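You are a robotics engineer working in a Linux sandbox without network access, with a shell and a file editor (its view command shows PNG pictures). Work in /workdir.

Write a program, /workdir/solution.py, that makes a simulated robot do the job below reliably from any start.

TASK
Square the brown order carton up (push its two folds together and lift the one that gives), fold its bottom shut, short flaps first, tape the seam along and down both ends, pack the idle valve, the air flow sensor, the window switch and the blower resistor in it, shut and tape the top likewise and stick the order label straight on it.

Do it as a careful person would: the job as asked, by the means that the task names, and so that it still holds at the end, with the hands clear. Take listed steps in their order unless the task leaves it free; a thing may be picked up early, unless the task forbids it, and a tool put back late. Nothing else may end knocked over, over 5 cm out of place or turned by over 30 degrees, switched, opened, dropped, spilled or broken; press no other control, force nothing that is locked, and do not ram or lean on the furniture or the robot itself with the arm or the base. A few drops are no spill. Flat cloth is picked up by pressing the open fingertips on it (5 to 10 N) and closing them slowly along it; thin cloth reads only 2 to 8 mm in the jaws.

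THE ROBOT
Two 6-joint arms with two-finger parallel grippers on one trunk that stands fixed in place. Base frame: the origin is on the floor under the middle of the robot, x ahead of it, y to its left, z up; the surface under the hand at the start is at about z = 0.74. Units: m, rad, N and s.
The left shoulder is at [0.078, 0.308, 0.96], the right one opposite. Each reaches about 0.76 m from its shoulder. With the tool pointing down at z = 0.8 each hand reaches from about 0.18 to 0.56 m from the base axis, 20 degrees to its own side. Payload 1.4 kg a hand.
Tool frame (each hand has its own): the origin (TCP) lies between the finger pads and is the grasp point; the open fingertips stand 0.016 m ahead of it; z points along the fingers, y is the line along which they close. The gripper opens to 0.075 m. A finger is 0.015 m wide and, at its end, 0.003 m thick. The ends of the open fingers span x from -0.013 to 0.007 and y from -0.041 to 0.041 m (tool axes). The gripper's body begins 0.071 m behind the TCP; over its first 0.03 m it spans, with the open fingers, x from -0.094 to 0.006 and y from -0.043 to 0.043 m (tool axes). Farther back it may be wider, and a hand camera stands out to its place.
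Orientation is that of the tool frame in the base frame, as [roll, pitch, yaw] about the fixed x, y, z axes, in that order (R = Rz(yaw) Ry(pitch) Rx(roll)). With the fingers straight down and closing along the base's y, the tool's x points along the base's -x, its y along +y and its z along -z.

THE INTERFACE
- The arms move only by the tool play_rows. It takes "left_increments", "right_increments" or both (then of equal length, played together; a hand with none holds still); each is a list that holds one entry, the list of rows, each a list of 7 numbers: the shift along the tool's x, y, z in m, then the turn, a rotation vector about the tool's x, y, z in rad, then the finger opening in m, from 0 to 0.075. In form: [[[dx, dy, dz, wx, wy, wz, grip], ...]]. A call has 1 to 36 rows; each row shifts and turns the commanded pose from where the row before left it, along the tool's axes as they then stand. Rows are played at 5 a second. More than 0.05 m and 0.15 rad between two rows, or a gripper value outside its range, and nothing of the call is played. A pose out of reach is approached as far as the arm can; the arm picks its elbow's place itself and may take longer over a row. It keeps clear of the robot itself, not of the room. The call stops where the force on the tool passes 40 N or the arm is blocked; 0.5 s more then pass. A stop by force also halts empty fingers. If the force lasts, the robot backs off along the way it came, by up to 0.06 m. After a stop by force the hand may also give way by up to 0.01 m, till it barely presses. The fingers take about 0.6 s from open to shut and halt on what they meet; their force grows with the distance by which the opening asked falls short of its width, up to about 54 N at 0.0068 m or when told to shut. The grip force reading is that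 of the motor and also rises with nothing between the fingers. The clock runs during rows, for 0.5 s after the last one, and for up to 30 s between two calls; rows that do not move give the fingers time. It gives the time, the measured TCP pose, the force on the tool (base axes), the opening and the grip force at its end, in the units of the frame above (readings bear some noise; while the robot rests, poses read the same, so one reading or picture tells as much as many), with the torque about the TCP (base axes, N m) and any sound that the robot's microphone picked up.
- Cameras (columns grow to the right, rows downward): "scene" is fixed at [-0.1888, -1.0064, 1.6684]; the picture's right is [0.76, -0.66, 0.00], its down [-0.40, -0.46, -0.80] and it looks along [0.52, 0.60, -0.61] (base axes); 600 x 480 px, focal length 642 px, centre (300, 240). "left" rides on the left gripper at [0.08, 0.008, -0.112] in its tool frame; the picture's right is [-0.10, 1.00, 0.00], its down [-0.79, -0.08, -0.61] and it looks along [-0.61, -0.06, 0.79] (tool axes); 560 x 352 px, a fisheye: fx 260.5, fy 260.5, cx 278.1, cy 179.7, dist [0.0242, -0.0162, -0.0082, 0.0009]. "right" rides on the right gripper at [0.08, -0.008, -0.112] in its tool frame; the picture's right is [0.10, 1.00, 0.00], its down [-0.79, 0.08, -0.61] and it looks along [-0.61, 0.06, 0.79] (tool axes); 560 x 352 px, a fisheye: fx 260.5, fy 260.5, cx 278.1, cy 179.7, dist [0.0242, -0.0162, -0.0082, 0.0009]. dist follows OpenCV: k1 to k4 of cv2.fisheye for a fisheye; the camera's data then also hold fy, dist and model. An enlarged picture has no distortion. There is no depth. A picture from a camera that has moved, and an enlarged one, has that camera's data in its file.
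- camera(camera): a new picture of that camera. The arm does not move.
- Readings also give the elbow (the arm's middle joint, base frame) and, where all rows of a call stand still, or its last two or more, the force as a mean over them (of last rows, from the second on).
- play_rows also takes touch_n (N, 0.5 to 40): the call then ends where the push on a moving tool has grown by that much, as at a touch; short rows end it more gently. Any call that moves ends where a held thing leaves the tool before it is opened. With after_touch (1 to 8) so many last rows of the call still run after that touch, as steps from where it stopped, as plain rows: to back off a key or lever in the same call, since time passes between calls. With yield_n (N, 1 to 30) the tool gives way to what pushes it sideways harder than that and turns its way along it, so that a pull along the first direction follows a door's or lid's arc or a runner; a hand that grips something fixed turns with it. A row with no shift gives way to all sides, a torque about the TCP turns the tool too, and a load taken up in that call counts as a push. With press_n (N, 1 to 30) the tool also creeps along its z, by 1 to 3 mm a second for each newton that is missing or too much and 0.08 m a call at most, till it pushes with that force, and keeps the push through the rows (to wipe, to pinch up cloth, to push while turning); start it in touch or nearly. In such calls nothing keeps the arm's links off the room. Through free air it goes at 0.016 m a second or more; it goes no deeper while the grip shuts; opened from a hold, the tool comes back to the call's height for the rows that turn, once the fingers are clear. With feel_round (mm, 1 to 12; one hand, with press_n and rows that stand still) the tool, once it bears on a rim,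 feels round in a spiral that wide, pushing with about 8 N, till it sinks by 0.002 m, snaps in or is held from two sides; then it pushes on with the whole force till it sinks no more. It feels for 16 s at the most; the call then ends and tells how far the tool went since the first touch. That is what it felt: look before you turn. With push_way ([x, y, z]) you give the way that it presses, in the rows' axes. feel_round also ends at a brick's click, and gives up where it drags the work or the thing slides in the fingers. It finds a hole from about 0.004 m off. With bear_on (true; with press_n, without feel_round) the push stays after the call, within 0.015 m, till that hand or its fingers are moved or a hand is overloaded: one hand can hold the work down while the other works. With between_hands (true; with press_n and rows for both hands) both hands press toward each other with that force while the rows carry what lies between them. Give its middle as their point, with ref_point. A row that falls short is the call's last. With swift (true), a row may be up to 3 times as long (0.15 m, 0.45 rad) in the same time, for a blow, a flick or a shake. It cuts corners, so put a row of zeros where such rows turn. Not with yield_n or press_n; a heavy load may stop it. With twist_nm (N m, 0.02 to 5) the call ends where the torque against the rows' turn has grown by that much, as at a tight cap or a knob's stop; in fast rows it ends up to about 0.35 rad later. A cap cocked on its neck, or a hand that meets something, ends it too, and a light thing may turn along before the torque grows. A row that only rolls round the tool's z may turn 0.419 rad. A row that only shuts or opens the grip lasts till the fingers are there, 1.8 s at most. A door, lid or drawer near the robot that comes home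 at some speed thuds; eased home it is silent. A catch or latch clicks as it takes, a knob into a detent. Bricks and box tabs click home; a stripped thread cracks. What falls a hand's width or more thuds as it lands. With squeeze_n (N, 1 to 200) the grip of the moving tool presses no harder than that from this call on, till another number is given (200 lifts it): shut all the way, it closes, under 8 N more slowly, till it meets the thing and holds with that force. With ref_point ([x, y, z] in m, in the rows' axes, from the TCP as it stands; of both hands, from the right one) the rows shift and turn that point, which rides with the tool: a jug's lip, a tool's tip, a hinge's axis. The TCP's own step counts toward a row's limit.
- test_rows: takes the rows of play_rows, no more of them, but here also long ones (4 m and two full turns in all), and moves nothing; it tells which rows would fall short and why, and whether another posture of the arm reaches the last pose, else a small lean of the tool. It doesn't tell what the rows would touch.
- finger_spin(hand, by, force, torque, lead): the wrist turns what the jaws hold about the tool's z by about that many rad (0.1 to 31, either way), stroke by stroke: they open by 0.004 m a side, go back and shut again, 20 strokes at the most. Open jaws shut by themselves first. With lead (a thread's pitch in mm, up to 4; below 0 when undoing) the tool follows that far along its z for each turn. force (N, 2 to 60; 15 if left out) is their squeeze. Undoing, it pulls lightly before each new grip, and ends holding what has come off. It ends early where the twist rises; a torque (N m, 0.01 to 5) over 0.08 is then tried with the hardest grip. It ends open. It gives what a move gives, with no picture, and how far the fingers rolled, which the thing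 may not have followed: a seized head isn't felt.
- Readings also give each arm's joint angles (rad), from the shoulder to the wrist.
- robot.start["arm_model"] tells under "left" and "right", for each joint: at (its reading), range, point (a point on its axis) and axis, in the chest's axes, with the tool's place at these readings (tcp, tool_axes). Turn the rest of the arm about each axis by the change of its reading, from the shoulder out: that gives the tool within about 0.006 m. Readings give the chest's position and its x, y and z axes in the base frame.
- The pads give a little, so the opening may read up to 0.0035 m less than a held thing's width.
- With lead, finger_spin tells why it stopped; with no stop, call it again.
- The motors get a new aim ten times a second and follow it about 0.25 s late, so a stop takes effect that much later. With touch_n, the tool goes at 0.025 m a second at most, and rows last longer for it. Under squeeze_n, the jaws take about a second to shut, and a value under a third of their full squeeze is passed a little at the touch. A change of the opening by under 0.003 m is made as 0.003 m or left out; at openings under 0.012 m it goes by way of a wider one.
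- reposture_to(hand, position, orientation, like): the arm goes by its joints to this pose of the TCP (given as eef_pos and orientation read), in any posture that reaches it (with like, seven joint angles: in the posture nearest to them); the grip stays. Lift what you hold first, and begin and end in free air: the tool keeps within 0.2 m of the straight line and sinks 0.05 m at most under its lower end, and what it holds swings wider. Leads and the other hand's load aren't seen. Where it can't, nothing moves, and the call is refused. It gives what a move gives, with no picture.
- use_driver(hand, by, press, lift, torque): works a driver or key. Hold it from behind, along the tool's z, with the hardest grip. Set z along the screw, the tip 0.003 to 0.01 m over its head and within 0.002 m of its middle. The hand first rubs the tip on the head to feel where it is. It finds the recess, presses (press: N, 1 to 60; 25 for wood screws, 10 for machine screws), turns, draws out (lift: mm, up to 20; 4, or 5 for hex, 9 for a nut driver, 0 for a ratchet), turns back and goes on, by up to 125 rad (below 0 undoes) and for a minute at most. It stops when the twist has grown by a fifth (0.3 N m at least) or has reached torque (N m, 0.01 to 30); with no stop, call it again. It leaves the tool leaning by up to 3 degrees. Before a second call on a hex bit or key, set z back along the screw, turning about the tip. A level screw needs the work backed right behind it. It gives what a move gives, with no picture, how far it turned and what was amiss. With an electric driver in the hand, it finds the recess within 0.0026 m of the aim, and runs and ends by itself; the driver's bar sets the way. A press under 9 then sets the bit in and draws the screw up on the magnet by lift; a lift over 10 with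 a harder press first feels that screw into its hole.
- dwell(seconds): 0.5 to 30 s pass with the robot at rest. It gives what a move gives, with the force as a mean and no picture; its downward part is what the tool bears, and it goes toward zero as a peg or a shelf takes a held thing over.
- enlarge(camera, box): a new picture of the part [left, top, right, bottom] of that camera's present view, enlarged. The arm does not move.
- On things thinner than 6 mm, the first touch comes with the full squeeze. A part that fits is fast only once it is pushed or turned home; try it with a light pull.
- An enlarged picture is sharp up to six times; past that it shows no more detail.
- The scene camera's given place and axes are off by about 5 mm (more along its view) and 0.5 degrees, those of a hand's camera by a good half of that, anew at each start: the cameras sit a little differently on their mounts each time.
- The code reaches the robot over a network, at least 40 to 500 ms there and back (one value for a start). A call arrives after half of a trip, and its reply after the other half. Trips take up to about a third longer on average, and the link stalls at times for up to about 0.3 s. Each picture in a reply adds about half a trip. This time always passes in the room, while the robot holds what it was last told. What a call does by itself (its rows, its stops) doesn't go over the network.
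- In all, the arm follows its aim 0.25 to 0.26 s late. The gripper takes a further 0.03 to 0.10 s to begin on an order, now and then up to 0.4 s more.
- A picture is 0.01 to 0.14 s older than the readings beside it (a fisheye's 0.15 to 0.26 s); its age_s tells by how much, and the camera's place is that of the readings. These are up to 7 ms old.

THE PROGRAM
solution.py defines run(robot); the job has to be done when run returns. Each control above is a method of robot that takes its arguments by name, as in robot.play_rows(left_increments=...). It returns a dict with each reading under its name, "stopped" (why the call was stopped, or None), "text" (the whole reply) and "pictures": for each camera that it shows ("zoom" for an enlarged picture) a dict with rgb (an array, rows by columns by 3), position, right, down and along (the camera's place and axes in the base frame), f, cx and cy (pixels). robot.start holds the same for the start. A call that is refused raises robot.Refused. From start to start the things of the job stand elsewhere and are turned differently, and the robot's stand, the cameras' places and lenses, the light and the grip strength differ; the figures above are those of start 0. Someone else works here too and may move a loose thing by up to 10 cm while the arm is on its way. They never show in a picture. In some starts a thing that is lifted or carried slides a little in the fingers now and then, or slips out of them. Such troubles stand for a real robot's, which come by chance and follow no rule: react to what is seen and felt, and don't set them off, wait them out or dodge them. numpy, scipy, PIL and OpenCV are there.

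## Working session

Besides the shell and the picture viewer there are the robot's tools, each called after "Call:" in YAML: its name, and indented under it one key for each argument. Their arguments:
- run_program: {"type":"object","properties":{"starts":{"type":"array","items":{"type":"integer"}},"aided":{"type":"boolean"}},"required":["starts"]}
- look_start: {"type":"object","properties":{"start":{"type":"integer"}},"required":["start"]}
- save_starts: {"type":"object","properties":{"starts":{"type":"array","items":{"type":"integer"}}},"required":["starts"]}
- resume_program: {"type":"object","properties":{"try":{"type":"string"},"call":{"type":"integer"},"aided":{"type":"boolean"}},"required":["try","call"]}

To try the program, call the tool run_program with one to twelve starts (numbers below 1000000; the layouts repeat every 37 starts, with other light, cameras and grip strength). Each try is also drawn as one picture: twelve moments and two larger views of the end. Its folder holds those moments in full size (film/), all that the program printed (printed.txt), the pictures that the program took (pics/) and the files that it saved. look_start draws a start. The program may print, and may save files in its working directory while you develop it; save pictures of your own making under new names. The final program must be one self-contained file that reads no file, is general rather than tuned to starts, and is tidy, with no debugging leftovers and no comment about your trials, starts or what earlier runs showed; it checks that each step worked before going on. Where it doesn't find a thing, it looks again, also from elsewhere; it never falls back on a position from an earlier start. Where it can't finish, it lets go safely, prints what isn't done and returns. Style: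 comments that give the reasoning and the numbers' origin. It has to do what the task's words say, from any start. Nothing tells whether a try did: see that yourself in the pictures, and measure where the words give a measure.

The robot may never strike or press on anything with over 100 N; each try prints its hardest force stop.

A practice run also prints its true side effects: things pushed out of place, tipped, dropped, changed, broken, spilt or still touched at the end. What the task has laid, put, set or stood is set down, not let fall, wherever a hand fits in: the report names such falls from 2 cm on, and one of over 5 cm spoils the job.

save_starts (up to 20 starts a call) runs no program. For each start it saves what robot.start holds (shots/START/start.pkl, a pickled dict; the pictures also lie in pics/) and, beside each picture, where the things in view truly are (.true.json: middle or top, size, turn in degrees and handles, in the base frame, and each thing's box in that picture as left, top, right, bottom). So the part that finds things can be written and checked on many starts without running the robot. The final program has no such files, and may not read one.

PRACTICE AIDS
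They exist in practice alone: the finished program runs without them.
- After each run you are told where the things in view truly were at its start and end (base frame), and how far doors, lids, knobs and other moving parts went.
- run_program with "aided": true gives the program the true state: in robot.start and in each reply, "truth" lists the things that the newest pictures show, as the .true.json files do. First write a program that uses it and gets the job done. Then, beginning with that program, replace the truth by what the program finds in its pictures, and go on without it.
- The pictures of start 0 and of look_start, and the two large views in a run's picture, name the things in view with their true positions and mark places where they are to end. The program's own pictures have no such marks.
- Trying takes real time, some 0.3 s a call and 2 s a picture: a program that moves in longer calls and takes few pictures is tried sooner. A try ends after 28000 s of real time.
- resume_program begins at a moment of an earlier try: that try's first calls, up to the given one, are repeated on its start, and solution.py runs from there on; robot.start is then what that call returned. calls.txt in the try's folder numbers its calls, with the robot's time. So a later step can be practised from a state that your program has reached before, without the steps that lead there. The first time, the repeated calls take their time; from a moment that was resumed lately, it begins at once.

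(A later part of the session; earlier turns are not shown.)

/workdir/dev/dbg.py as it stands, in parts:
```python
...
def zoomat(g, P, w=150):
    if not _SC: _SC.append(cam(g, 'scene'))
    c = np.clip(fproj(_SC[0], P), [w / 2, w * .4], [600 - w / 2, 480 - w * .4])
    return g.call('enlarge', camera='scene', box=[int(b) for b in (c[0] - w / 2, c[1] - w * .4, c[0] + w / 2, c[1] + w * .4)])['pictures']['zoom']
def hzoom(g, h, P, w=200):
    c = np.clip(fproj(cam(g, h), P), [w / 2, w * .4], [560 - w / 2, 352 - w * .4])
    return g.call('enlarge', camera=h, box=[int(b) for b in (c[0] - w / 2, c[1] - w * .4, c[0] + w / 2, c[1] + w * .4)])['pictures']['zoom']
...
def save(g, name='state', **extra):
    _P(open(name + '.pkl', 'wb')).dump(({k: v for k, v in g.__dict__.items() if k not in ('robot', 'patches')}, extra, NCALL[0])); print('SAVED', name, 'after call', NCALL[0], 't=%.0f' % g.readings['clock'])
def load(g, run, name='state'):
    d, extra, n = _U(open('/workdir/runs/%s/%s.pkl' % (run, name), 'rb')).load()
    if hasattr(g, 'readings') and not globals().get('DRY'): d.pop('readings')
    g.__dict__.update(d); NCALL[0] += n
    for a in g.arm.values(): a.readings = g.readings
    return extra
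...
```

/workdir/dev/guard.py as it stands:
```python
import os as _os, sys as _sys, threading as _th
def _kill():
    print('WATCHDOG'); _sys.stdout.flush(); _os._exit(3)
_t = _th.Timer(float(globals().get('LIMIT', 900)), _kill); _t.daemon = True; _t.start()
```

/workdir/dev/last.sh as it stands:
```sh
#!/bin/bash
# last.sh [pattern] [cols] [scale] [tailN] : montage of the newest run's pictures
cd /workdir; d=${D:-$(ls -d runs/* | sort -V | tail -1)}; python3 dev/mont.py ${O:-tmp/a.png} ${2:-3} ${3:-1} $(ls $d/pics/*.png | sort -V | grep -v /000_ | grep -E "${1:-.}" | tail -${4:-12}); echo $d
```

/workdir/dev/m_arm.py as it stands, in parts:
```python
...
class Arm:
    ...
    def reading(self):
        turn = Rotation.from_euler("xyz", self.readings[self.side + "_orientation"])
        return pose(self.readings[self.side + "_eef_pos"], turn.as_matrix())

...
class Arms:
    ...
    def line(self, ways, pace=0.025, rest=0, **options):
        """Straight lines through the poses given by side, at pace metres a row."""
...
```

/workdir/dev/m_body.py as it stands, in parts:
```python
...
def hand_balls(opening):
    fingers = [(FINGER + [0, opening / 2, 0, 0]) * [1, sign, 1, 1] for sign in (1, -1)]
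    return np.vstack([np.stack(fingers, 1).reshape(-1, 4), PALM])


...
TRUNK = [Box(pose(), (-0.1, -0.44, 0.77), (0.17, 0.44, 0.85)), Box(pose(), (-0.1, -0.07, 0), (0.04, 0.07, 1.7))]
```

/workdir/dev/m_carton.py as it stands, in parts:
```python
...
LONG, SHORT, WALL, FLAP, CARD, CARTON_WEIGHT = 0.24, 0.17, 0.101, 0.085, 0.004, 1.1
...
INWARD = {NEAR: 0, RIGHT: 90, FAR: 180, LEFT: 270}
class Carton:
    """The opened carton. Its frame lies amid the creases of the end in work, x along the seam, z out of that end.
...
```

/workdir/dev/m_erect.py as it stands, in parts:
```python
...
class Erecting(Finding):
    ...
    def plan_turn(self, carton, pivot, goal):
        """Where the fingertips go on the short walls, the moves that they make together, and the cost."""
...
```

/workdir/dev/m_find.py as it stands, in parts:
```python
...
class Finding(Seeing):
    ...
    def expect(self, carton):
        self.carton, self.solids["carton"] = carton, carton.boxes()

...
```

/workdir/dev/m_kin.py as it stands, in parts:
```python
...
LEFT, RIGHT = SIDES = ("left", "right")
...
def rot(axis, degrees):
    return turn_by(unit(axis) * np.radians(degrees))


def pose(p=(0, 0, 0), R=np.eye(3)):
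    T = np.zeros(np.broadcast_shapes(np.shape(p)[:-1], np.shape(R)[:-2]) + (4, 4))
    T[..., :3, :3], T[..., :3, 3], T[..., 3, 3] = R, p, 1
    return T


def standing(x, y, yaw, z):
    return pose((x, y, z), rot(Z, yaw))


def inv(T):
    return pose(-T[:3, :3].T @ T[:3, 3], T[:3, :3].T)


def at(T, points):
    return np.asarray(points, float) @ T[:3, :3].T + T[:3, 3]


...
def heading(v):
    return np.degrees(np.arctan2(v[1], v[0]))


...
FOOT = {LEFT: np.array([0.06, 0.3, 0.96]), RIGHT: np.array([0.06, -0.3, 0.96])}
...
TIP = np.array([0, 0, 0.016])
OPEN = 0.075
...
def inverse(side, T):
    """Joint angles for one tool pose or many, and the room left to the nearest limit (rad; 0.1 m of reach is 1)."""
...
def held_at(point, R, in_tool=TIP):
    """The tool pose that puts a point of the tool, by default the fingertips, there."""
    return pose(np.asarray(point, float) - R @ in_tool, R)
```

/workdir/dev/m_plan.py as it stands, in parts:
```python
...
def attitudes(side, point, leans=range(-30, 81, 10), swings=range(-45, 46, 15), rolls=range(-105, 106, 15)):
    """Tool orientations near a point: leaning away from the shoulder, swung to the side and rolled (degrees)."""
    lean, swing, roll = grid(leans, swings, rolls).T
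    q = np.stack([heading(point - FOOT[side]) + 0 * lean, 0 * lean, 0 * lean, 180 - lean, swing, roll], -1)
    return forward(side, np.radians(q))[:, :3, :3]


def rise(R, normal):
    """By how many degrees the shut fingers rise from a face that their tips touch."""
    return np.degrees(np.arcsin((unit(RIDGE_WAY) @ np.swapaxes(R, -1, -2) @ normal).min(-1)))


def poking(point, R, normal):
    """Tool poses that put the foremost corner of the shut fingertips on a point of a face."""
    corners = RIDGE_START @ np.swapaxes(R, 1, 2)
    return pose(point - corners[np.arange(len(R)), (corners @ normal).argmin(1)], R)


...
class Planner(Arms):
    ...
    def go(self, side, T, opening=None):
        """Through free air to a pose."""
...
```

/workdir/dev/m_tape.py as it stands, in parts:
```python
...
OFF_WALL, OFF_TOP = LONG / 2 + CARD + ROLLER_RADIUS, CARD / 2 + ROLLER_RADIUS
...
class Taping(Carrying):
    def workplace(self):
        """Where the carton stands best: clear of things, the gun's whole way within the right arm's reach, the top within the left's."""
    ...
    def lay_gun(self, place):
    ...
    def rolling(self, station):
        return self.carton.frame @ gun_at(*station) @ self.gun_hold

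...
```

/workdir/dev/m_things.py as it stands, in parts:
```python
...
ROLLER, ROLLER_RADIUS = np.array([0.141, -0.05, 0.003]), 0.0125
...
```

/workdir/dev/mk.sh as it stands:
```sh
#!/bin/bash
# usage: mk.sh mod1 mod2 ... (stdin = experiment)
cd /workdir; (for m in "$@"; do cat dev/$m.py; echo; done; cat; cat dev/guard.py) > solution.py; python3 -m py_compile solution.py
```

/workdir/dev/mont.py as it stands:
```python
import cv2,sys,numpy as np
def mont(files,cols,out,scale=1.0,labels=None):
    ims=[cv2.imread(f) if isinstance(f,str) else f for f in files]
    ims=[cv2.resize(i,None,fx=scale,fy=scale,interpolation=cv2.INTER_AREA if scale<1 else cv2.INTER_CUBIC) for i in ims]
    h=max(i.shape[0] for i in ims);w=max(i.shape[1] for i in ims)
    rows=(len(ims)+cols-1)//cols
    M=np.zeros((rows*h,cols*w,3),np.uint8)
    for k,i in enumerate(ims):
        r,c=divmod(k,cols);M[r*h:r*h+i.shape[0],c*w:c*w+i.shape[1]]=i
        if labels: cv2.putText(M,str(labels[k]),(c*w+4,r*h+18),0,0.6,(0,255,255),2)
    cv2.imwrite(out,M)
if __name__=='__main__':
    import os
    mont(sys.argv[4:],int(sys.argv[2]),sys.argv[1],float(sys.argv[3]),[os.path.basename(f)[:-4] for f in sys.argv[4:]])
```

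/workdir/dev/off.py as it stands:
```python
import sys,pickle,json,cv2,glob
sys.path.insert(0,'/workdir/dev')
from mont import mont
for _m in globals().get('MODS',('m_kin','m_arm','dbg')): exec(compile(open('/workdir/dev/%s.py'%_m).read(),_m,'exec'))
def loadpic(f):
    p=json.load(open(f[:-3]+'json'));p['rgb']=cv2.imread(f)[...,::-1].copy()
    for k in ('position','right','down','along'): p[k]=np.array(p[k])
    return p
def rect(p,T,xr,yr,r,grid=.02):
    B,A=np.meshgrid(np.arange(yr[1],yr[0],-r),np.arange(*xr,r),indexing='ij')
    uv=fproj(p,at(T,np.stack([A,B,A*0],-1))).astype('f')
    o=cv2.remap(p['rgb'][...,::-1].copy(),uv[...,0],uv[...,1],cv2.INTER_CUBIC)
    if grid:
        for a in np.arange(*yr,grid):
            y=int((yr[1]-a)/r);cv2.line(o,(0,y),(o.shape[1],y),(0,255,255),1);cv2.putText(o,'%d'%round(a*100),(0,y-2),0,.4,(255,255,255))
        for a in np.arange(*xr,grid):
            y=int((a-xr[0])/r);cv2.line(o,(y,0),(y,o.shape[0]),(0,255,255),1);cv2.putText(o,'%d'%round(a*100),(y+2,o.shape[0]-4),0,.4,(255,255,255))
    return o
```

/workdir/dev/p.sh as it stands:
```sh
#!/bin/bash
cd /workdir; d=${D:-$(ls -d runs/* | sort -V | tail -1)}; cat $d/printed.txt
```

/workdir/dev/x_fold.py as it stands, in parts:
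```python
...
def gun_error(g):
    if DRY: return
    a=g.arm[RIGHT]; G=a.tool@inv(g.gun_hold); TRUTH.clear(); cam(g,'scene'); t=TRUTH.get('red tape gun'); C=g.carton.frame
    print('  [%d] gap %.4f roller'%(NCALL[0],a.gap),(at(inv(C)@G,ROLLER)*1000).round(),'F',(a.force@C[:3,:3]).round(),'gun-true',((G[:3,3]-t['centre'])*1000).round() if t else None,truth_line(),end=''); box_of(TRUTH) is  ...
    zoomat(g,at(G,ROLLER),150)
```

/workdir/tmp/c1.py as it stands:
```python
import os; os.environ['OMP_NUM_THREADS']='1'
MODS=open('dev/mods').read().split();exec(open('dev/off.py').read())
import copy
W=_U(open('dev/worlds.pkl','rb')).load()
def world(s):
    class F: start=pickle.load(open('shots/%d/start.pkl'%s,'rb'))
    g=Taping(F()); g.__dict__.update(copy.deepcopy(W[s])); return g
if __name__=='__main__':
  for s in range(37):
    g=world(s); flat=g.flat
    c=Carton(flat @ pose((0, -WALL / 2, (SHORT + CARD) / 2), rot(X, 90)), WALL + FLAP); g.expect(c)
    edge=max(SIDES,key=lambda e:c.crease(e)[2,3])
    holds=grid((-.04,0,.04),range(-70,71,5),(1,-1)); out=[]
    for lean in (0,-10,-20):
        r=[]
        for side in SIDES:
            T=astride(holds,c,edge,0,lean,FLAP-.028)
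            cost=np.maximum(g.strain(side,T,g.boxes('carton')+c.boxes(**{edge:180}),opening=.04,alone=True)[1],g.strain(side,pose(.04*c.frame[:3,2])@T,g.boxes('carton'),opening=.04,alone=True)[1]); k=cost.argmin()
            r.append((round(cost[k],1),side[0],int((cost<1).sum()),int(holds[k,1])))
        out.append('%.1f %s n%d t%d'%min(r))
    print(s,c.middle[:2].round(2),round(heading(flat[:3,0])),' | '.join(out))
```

```bash
cd /workdir && dev/p.sh | head -20 | cut -c1-200; dev/last.sh zoom 4 .6 8
```

```text
  gun match 0.94 [ 0.459 -0.651  0.765] [ 3.  6. -5.] 1.0
fetch_gun right[0.1] [(4, 15, 105)]
shift_gun right[0.] [(8, 12, -55)]
  [156] gap 0.0218 roller [ 454. -280. -125.] F [-0.  1. -8.] gun-true [5. 5. 1.] lw=88
  gun match 0.99 [ 0.455 -0.628  0.765] [ 7.  7. -5.] 0.4
  [176] gap 0.0218 roller [ 420. -241. -122.] F [ 0. -1. -6.] gun-true [ 8.  7. -3.] lw=88  box [ 0.463 -0.173  0.877] yaw -42.1 z [-0.01 -0.01 -1.  ]
SAVED gun after call 177 t=387
holding_pose left[   0.23 1040.98] [(39, -9, 10)]
SAVED held after call 183 t=397
   >> [188] heard: rip
  [189] gap 0.0218 roller [134.   1. -44.] F [13.  2. -1.] gun-true [ 2. 14. -7.] bbf=90 fbf=90 lbf=90 rbf=90 lw=88  box [ 0.463 -0.172  0.877] yaw -42.4 z [-0. -0. -1.]
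   >> [191] heard: rip
  [192] gap 0.0218 roller [133.  -1. -11.] F [ 6. -1. -7.] gun-true [ 1. 15. -7.] bbf=90 fbf=90 lbf=90 rbf=90 lw=88  box [ 0.463 -0.172  0.877] yaw -42.4 z [-0. -0. -1.]
   >> [197] heard: rip
  [198] gap 0.0218 roller [110.  -4.  13.] F [4. 2. 4.] gun-true [ 4. 10. -8.] bbf=90 fbf=90 lbf=90 rbf=90 lw=88  box [ 0.463 -0.172  0.877] yaw -42.4 z [-0. -0. -1.]
   >> [200] heard: rip, rip
  [201] gap 0.0218 roller [43. -6. 13.] F [4. 2. 5.] gun-true [ 2.  9. -8.] bbf=90 fbf=90 lbf=90 rbf=90 lw=88  box [ 0.463 -0.172  0.877] yaw -42.4 z [-0. -0. -1.]
holding_pose left[   0.53 1044.57] [(26, -53, 19)]
  [209] gap 0.0218 roller [42. -6. 13.] F [3. 2. 4.] gun-true [ 2.  8. -8.] bbf=90 fbf=90 lbf=90 rbf=90 lw=88  box [ 0.464 -0.172  0.877] yaw -42.4 z [ 0.  0. -1.]
   >> [211] heard: rip, rip, rip, rip, rip, rip
runs/065_start1
```

View /workdir/tmp/a.png

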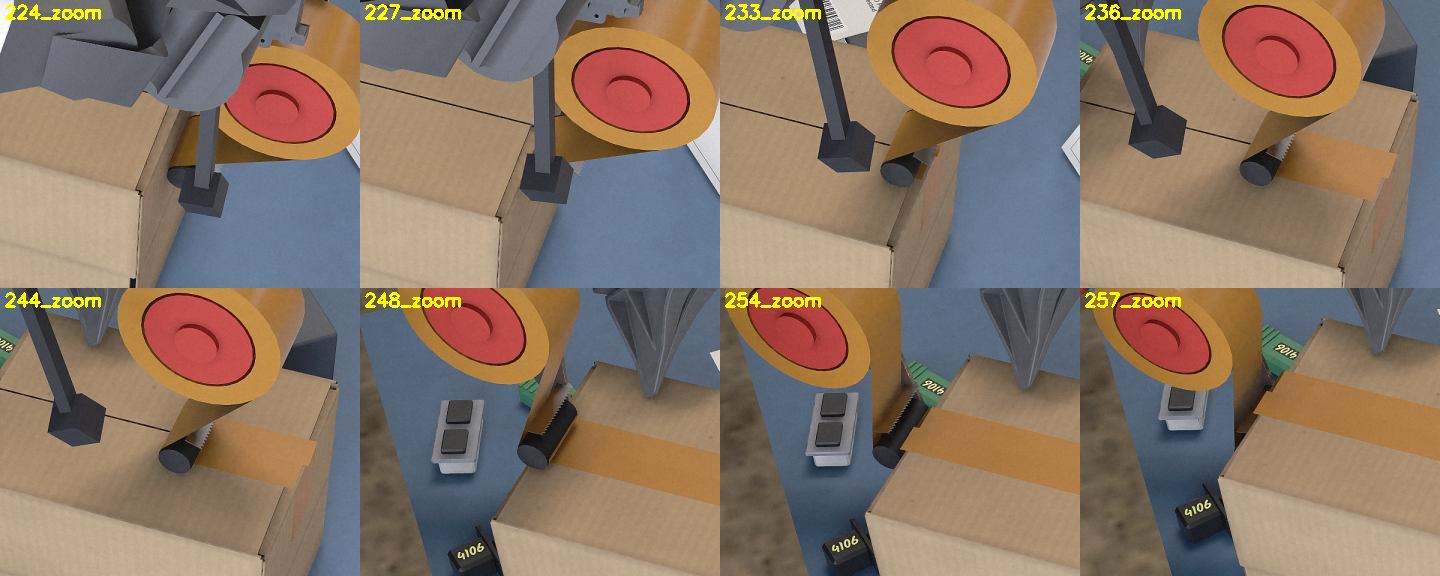

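```bash
cd /workdir && cat > tmp/run.py <<'E'
def run(robot):
    global TRACE
    TRACE=0
    g=Taping(robot); load(g,'065_start1','down'); C=g.carton.frame; ev=C[:3,0]
    for s in [(-OFF_WALL,-.064,52),(-OFF_WALL,-.075,52),(-OFF_WALL,-.075,42),(-OFF_WALL-.004,-.075,32),(-OFF_WALL-.01,-.075,20)]:
        g.line({RIGHT:g.rolling(s)},pace=.006); gun_error(g); hzoom(g,RIGHT,at(g.arm[RIGHT].reading@inv(g.gun_hold),ROLLER),250)
    g.line({RIGHT:g.rolling((-.16,-.07,25))},pace=.004,push={RIGHT:0*Z}); g.line({RIGHT:g.rolling((-.19,-.06,25))},pace=.01); gun_error(g); hzoom(g,RIGHT,at(g.arm[RIGHT].reading@inv(g.gun_hold),ROLLER),250)
    g.line({LEFT: pose(0.04 * Z) @ g.arm[LEFT].aim}, pace=0.006, push={LEFT: 0 * Z})
    g.lay_gun(g.gun); save(g,'taped')
    for x,s in ((-1,LEFT),):
        P=at(C,(x*.125,0,-.03)); T=held_at(at(C,(-.2,0,-.02)),attitudes(LEFT,P,[25],[0],[0])[0]); g.go(LEFT,T,OPEN); hzoom(g,LEFT,P,160)
    zoomat(g,at(C,(.125,0,-.03)),90)
E
dev/mk.sh $(cat dev/mods) < tmp/run.py
```

```text
(no output)
```

Call:
resume_program:
  try: "065_start1"
  call: 223
  aided: true

```text
start 1: the program ran to its end; ended at 501 s after 44 calls; force stops 0; side effects: none; picture: runs/066_start1/film.png
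truly, at the start (base frame, m): brown order carton middle [0.459, -0.215, 0.743], turned -92.0 degrees; idle valve middle [0.513, 0.012, 0.759], turned -91.0 degrees; brown order carton inside top [0.414, -0.214, 0.829], turned -92.0 degrees; air flow sensor middle [0.324, -0.033, 0.754], turned 9.0 degrees; window switch middle [0.33, 0.112, 0.756], turned 68.0 degrees; blower resistor middle [0.428, 0.127, 0.756], turned 120.0 degrees; order label middle [0.618, 0.024, 0.816], turned -92.0 degrees; brown order carton left bottom flap middle [0.37, -0.177, 0.749], turned to 0.0 degrees (shut 90.0, open 0.0); brown order carton front bottom flap middle [0.365, -0.212, 0.743], turned to 0.0 degrees (shut 90.0, open 0.0); brown order carton left wall middle [0.46, -0.18, 0.749], turned to 2.0 degrees (shut 90.0, open 0.0); brown order carton back bottom flap middle [0.359, -0.382, 0.752], turned to 0.0 degrees (shut 90.0, open 0.0); brown order carton back wall middle [0.452, -0.385, 0.752], turned to 178.0 degrees (shut 90.0, open 0.0); brown order carton right bottom flap middle [0.361, -0.417, 0.746], turned to -0.0 degrees (shut 90.0, open 0.0); brown order carton left top flap middle [0.55, -0.184, 0.749], turned to 0.0 degrees (shut 90.0, open 0.0); brown order carton front top flap middle [0.553, -0.219, 0.743], turned to 0.0 degrees (shut 90.0, open 0.0); brown order carton right wall middle [0.451, -0.421, 0.746], turned to 2.0 degrees (shut 90.0, open 0.0)
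truly, at the end (base frame, m): brown order carton middle [0.412, -0.237, 0.877], turned -40.0 degrees; idle valve middle [0.513, 0.012, 0.759], turned -91.0 degrees; brown order carton inside top [0.469, -0.171, 0.922], turned -40.0 degrees; air flow sensor middle [0.324, -0.033, 0.754], turned 9.0 degrees; window switch middle [0.33, 0.112, 0.756], turned 68.0 degrees; blower resistor middle [0.428, 0.127, 0.756], turned 120.0 degrees; order label middle [0.618, 0.024, 0.816], turned -92.0 degrees; red tape gun middle [0.45, -0.636, 0.77], turned 19.0 degrees; brown order carton left wall middle [0.378, -0.093, 0.877], turned to 88.5 degrees (shut 90.0, open 0.0); brown order carton left bottom flap middle [0.41, -0.122, 0.924], turned to 90.5 degrees (shut 90.0, open 0.0); brown order carton left top flap middle [0.378, -0.094, 0.787], turned to 1.2 degrees (shut 90.0, open 0.0); brown order carton front bottom flap middle [0.44, -0.204, 0.928], turned to 90.2 degrees (shut 90.0, open 0.0); brown order carton back bottom flap middle [0.5, -0.14, 0.928], turned to 90.3 degrees (shut 90.0, open 0.0); brown order carton back wall middle [0.528, -0.108, 0.877], turned to 91.5 degrees (shut 90.0, open 0.0); brown order carton front top flap middle [0.413, -0.237, 0.783], turned to 0.3 degrees (shut 90.0, open 0.0); brown order carton back top flap middle [0.527, -0.109, 0.783], turned to 1.7 degrees (shut 90.0, open 0.0)
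truly, parts that move: brown order carton left bottom flap turns from 90 (shut) to 0 (open) degrees: 0 at the start, 0 to 90.5 on the way, 90.5 at the end; brown order carton front bottom flap turns from 90 (shut) to 0 (open) degrees: 0 at the start, 0 to 90.3 on the way, 90.2 at the end; brown order carton left wall turns from 90 (shut) to 0 (open) degrees: 2 at the start, 2 to 88.5 on the way, 88.5 at the end; brown order carton back bottom flap turns from 90 (shut) to 0 (open) degrees: 0 at the start, 0 to 90.3 on the way, 90.3 at the end; brown order carton back wall turns from 90 (shut) to 0 (open) degrees: 178 at the start, 91.5 to 178 on the way, 91.5 at the end; brown order carton right bottom flap turns from 90 (shut) to 0 (open) degrees: -0 at the start, -0 to 90.2 on the way, 90.2 at the end; brown order carton left top flap turns from 90 (shut) to 0 (open) degrees: 0 at the start, 0 to 1.2 on the way, 1.2 at the end; brown order carton front top flap turns from 90 (shut) to 0 (open) degrees: 0 at the start, 0 to 0.6 on the way, 0.3 at the end
  [225] gap 0.0218 roller [-128.   -2.  -52.] F [-5. -1.  1.] gun-true [-1.  0. -2.] bbf=90 fbf=90 lbf=90 rbf=90 lw=88  box [ 0.464 -0.172  0.877] yaw -42.4 z [ 0.  0. -1.]
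  [231] gap 0.0218 roller [-128.   -2.  -62.] F [-6. -0.  1.] gun-true [-1.  0. -2.] bbf=90 fbf=90 lbf=90 rbf=90 lw=88  box [ 0.464 -0.172  0.877] yaw -42.4 z [ 0.  0. -1.]
  [236] gap 0.0218 roller [-127.   -1.  -60.] F [-7. -1. -6.] gun-true [ 1.  1. -2.] bbf=90 fbf=90 lbf=90 rbf=90 lw=88  box [ 0.465 -0.172  0.877] yaw -42.4 z [ 0.  0. -1.]
   >> [240] heard: snap
  [241] gap 0.0218 roller [-126.    4.  -54.] F [-8. -0. -5.] gun-true [ 2.  1. -2.] bbf=90 fbf=90 lbf=90 rbf=90 lw=88  box [ 0.47  -0.173  0.877] yaw -41.0 z [ 0.  0. -1.]
  [246] gap 0.0218 roller [-130.   20.  -41.] F [-7. -1. -4.] gun-true [ 3.  3. -4.] bbf=90 fbf=90 lbf=90 rbf=90 lw=88  box [ 0.47  -0.173  0.877] yaw -40.9 z [ 0.  0. -1.]
  [252] gap 0.0218 roller [-195.    3.  -53.] F [ 2. -3. -8.] gun-true [-1.  5. -2.] bbf=90 fbf=90 lbf=90 rbf=90 lw=88  box [ 0.47  -0.173  0.877] yaw -40.8 z [ 0.  0. -1.]
SAVED taped after call 263 t=496
```

```bash
cd /workdir && dev/last.sh zoom 4 .6 12
```

```text
runs/066_start1
```

View /workdir/tmp/a.png

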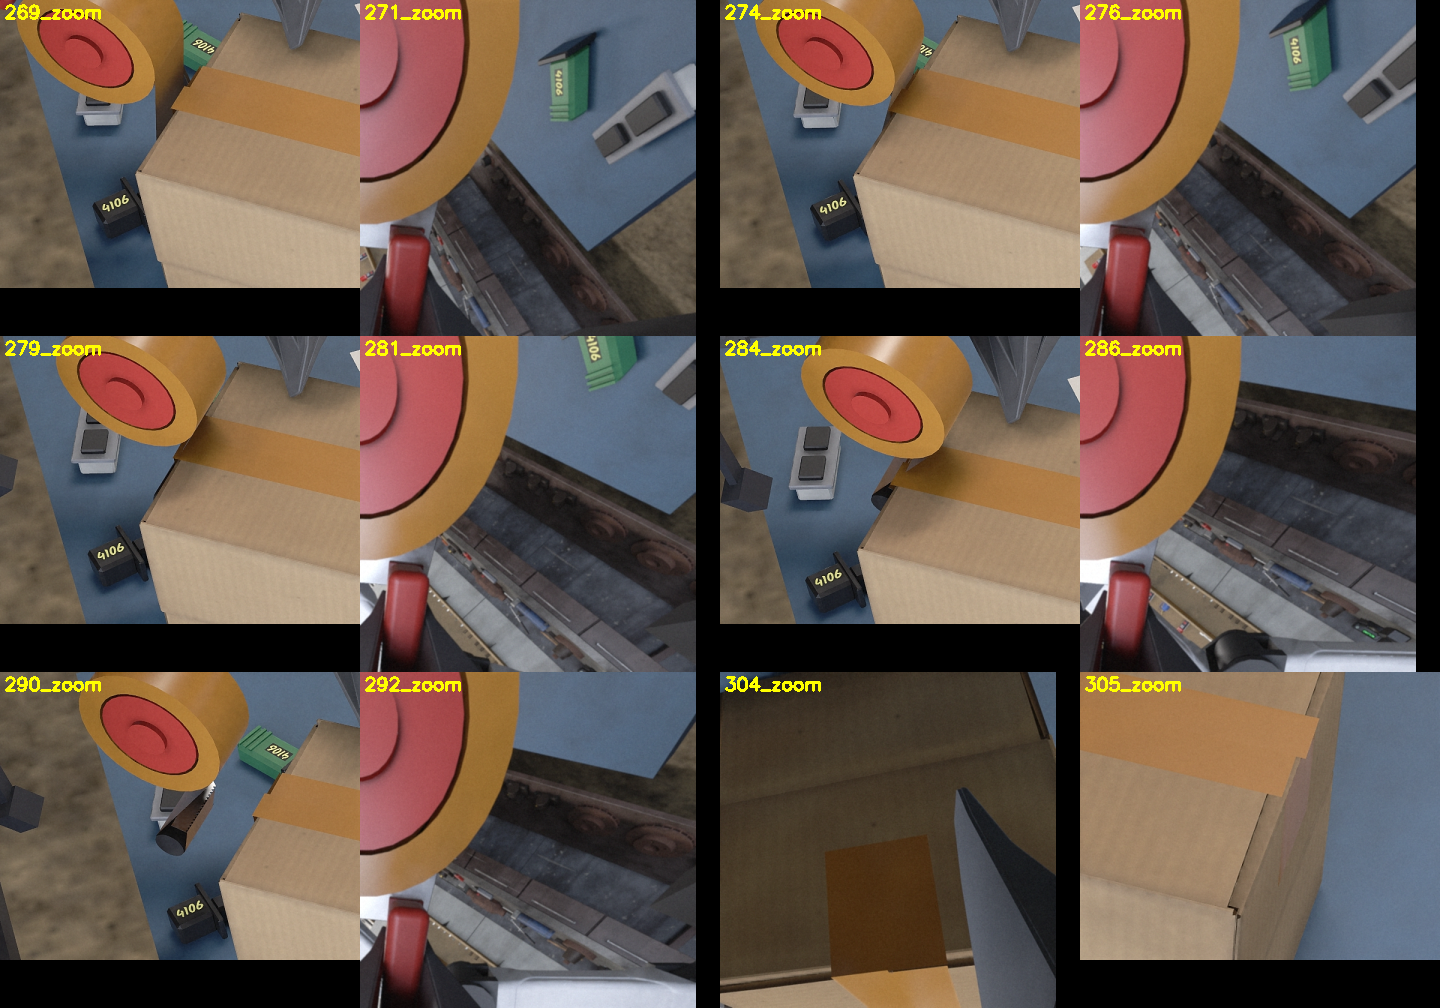

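```bash
cd /workdir && cat > tmp/c4.py <<'E'
exec(open('tmp/c1.py').read().split("if __name__")[0])
import multiprocessing as mp,time
note=lambda *a:0
def one(s):
    g=world(s); flat=g.flat; H=WALL+FLAP
    g.expect(Carton(flat @ pose((0, -WALL / 2, (SHORT + CARD) / 2), rot(X, 90)), H)); w=g.workplace()
    out=[]
    for dy in (0,-15,-30):
      c=Carton(w@pose(R=rot(Z,dy)),H,0,dict.fromkeys(INWARD,90)); g.expect(c); o=[]
      for sg in (1,-1):
        lying=c.frame@pose((0,-sg*H/2,SHORT/2+CARD-H),rot(X,90*sg)); up=c.frame@pose((0,0,CARD/2-H),rot(X,180))
        o.append('%.1f %.1f'%(g.plan_turn(c,(0,.06*sg,-.064),lying)[2],g.plan_turn(Carton(lying,H,0,c.folded),(0,0,-.09),up)[2]))
      out.append(', '.join(o))
    return '%d %s %d: '%(s,w[:2,3].round(2),heading(w[:3,0]))+' | '.join(out)
with mp.Pool(2) as p:
    for r in p.imap(one,range(0,37,2)): print(r)
E
timeout 500 python3 tmp/c4.py
```

```text
0 [ 0.5 -0.2] -40: 167.2 148.4, 153.5 151.9 | 0.5 0.3, 106.9 0.3 | 0.0 0.0, 0.0 0.0
2 [ 0.4  -0.22] -25: 151.3 136.1, 152.8 133.5 | 115.4 107.2, 113.9 108.2 | 1.7 0.2, 0.3 0.2
4 [ 0.44 -0.35] -59: 127.1 120.5, 127.6 114.2 | 0.5 0.2, 0.2 0.1 | 0.0 0.0, 0.0 0.0
6 [ 0.42 -0.25] -55: 104.0 0.2, 0.9 0.2 | 0.1 0.0, 0.0 0.0 | 0.0 0.0, 0.0 0.0
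8 [ 0.46 -0.17] -49: 0.3 0.2, 0.7 0.3 | 0.0 0.0, 0.0 0.0 | 0.0 0.0, 0.0 0.0
10 [ 0.5  -0.17] -40: 165.1 133.4, 145.4 136.4 | 0.5 0.2, 0.8 0.2 | 0.0 0.0, 0.0 0.0
12 [ 0.5  -0.07] -40: 112.4 106.4, 112.9 107.3 | 0.2 0.0, 0.0 0.0 | 0.0 0.0, 0.0 0.0
14 [ 0.4  -0.25] -35: 142.9 128.3, 136.7 121.9 | 105.3 0.7, 103.2 0.9 | 0.3 0.0, 0.1 0.0
16 [ 0.38 -0.32] -65: 104.5 0.4, 2.0 0.3 | 0.2 0.0, 0.0 0.0 | 0.0 0.0, 0.0 0.0
18 [ 0.42 -0.25] -29: 152.0 139.9, 143.6 141.8 | 122.8 117.2, 120.8 117.5 | 0.9 0.2, 0.2 0.2
20 [ 0.48 -0.17] -49: 0.3 0.4, 105.0 0.6 | 0.0 0.0, 0.0 0.0 | 0.0 0.0, 0.0 0.0
22 [ 0.48 -0.1 ] -29: 173.0 140.9, 153.9 144.3 | 0.5 0.2, 1.7 0.2 | 0.0 0.0, 0.0 0.0
24 [ 0.52 -0.17] -40: 186.7 152.3, 167.7 156.0 | 0.5 0.3, 104.7 0.3 | 0.0 0.0, 0.0 0.0
26 [ 0.48 -0.12] -29: 171.3 152.6, 157.9 156.3 | 0.9 6.6, 107.0 3.8 | 0.0 0.0, 0.0 0.0
28 [ 0.44 -0.2 ] -29: 157.5 140.7, 142.0 136.6 | 119.5 2.0, 103.7 2.9 | 0.1 0.0, 0.0 0.0
30 [ 0.52 -0.07] -40: 124.1 120.6, 113.6 115.1 | 0.2 0.0, 0.1 0.0 | 0.0 0.0, 0.0 0.0
32 [ 0.4  -0.27] -40: 144.7 122.5, 138.2 123.1 | 105.7 0.8, 103.3 0.3 | 0.3 0.0, 0.1 0.0
34 [ 0.54 -0.1 ] -40: 169.3 121.9, 130.5 126.0 | 0.3 0.1, 0.2 0.0 | 0.0 0.0, 0.0 0.0
36 [ 0.4  -0.22] -25: 151.7 136.4, 153.3 133.8 | 115.8 107.4, 114.5 108.5 | 1.9 0.2, 0.3 0.2
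```

```bash
cd /workdir && cat > tmp/c5.py <<'E'
exec(open('tmp/c1.py').read().split("if __name__")[0])
g=world(12); g.solids={'trunk':TRUNK}; H=.186
for x in (.4,.46,.52):
  for y in (-.07,-.15,-.23,-.31):
    o=[]
    for yaw in (-30,-40,-50,-60):
        C=standing(x,y,yaw,g.table+H); r=[]
        for sg in (1,-1):
            spot=at(C,(.124,.06*sg,-.064)); out=C[:3,0]
            R=attitudes(RIGHT,spot,range(-40,41,5),range(0,81,5)); T=poking(spot,R,out); ok=inverse(RIGHT,T)[1]>.08
            b=hand_balls(0)[6:]; ok&=(((b[:, :3] - TIP) @ np.swapaxes(R, 1, 2)) @ out - b[:, 3]).min(1)>.004
            r.append('%3d'%rise(R[ok],out).max() if ok.any() else '  -')
        o.append(' '.join(r))
    print(x,y,'radial %d'%heading(np.array([x,y])-FOOT[LEFT][:2]),' | '.join(o))
E
timeout 500 python3 tmp/c5.py
```

```text
0.4 -0.07 radial -47  14  16 |  25  29 |  40  43 |  51  53
0.4 -0.15 radial -52  11   8 |  19  16 |  34  31 |  44  44
0.4 -0.23 radial -57   -   - |  11   - |  19  16 |  32  29
0.4 -0.31 radial -60   -   - |   -   - |  10   - |  16  13
0.46 -0.07 radial -42   -  10 |   -  19 |  25  40 |  41  49
0.46 -0.15 radial -48   -   - |   -  11 |  16  22 |  33  39
0.46 -0.23 radial -52   -   - |   -   - |  10  13 |  22  21
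0.46 -0.31 radial -56   -   - |   -   - |   -   - |  11  10
0.52 -0.07 radial -38   -   - |   -  10 |   -  26 |   9  44
0.52 -0.15 radial -44   -   - |   -   - |   -  17 |   9  34
0.52 -0.23 radial -49   -   - |   -   - |   -   8 |   -  18
0.52 -0.31 radial -52   -   - |   -   - |   -   - |   -   9
```

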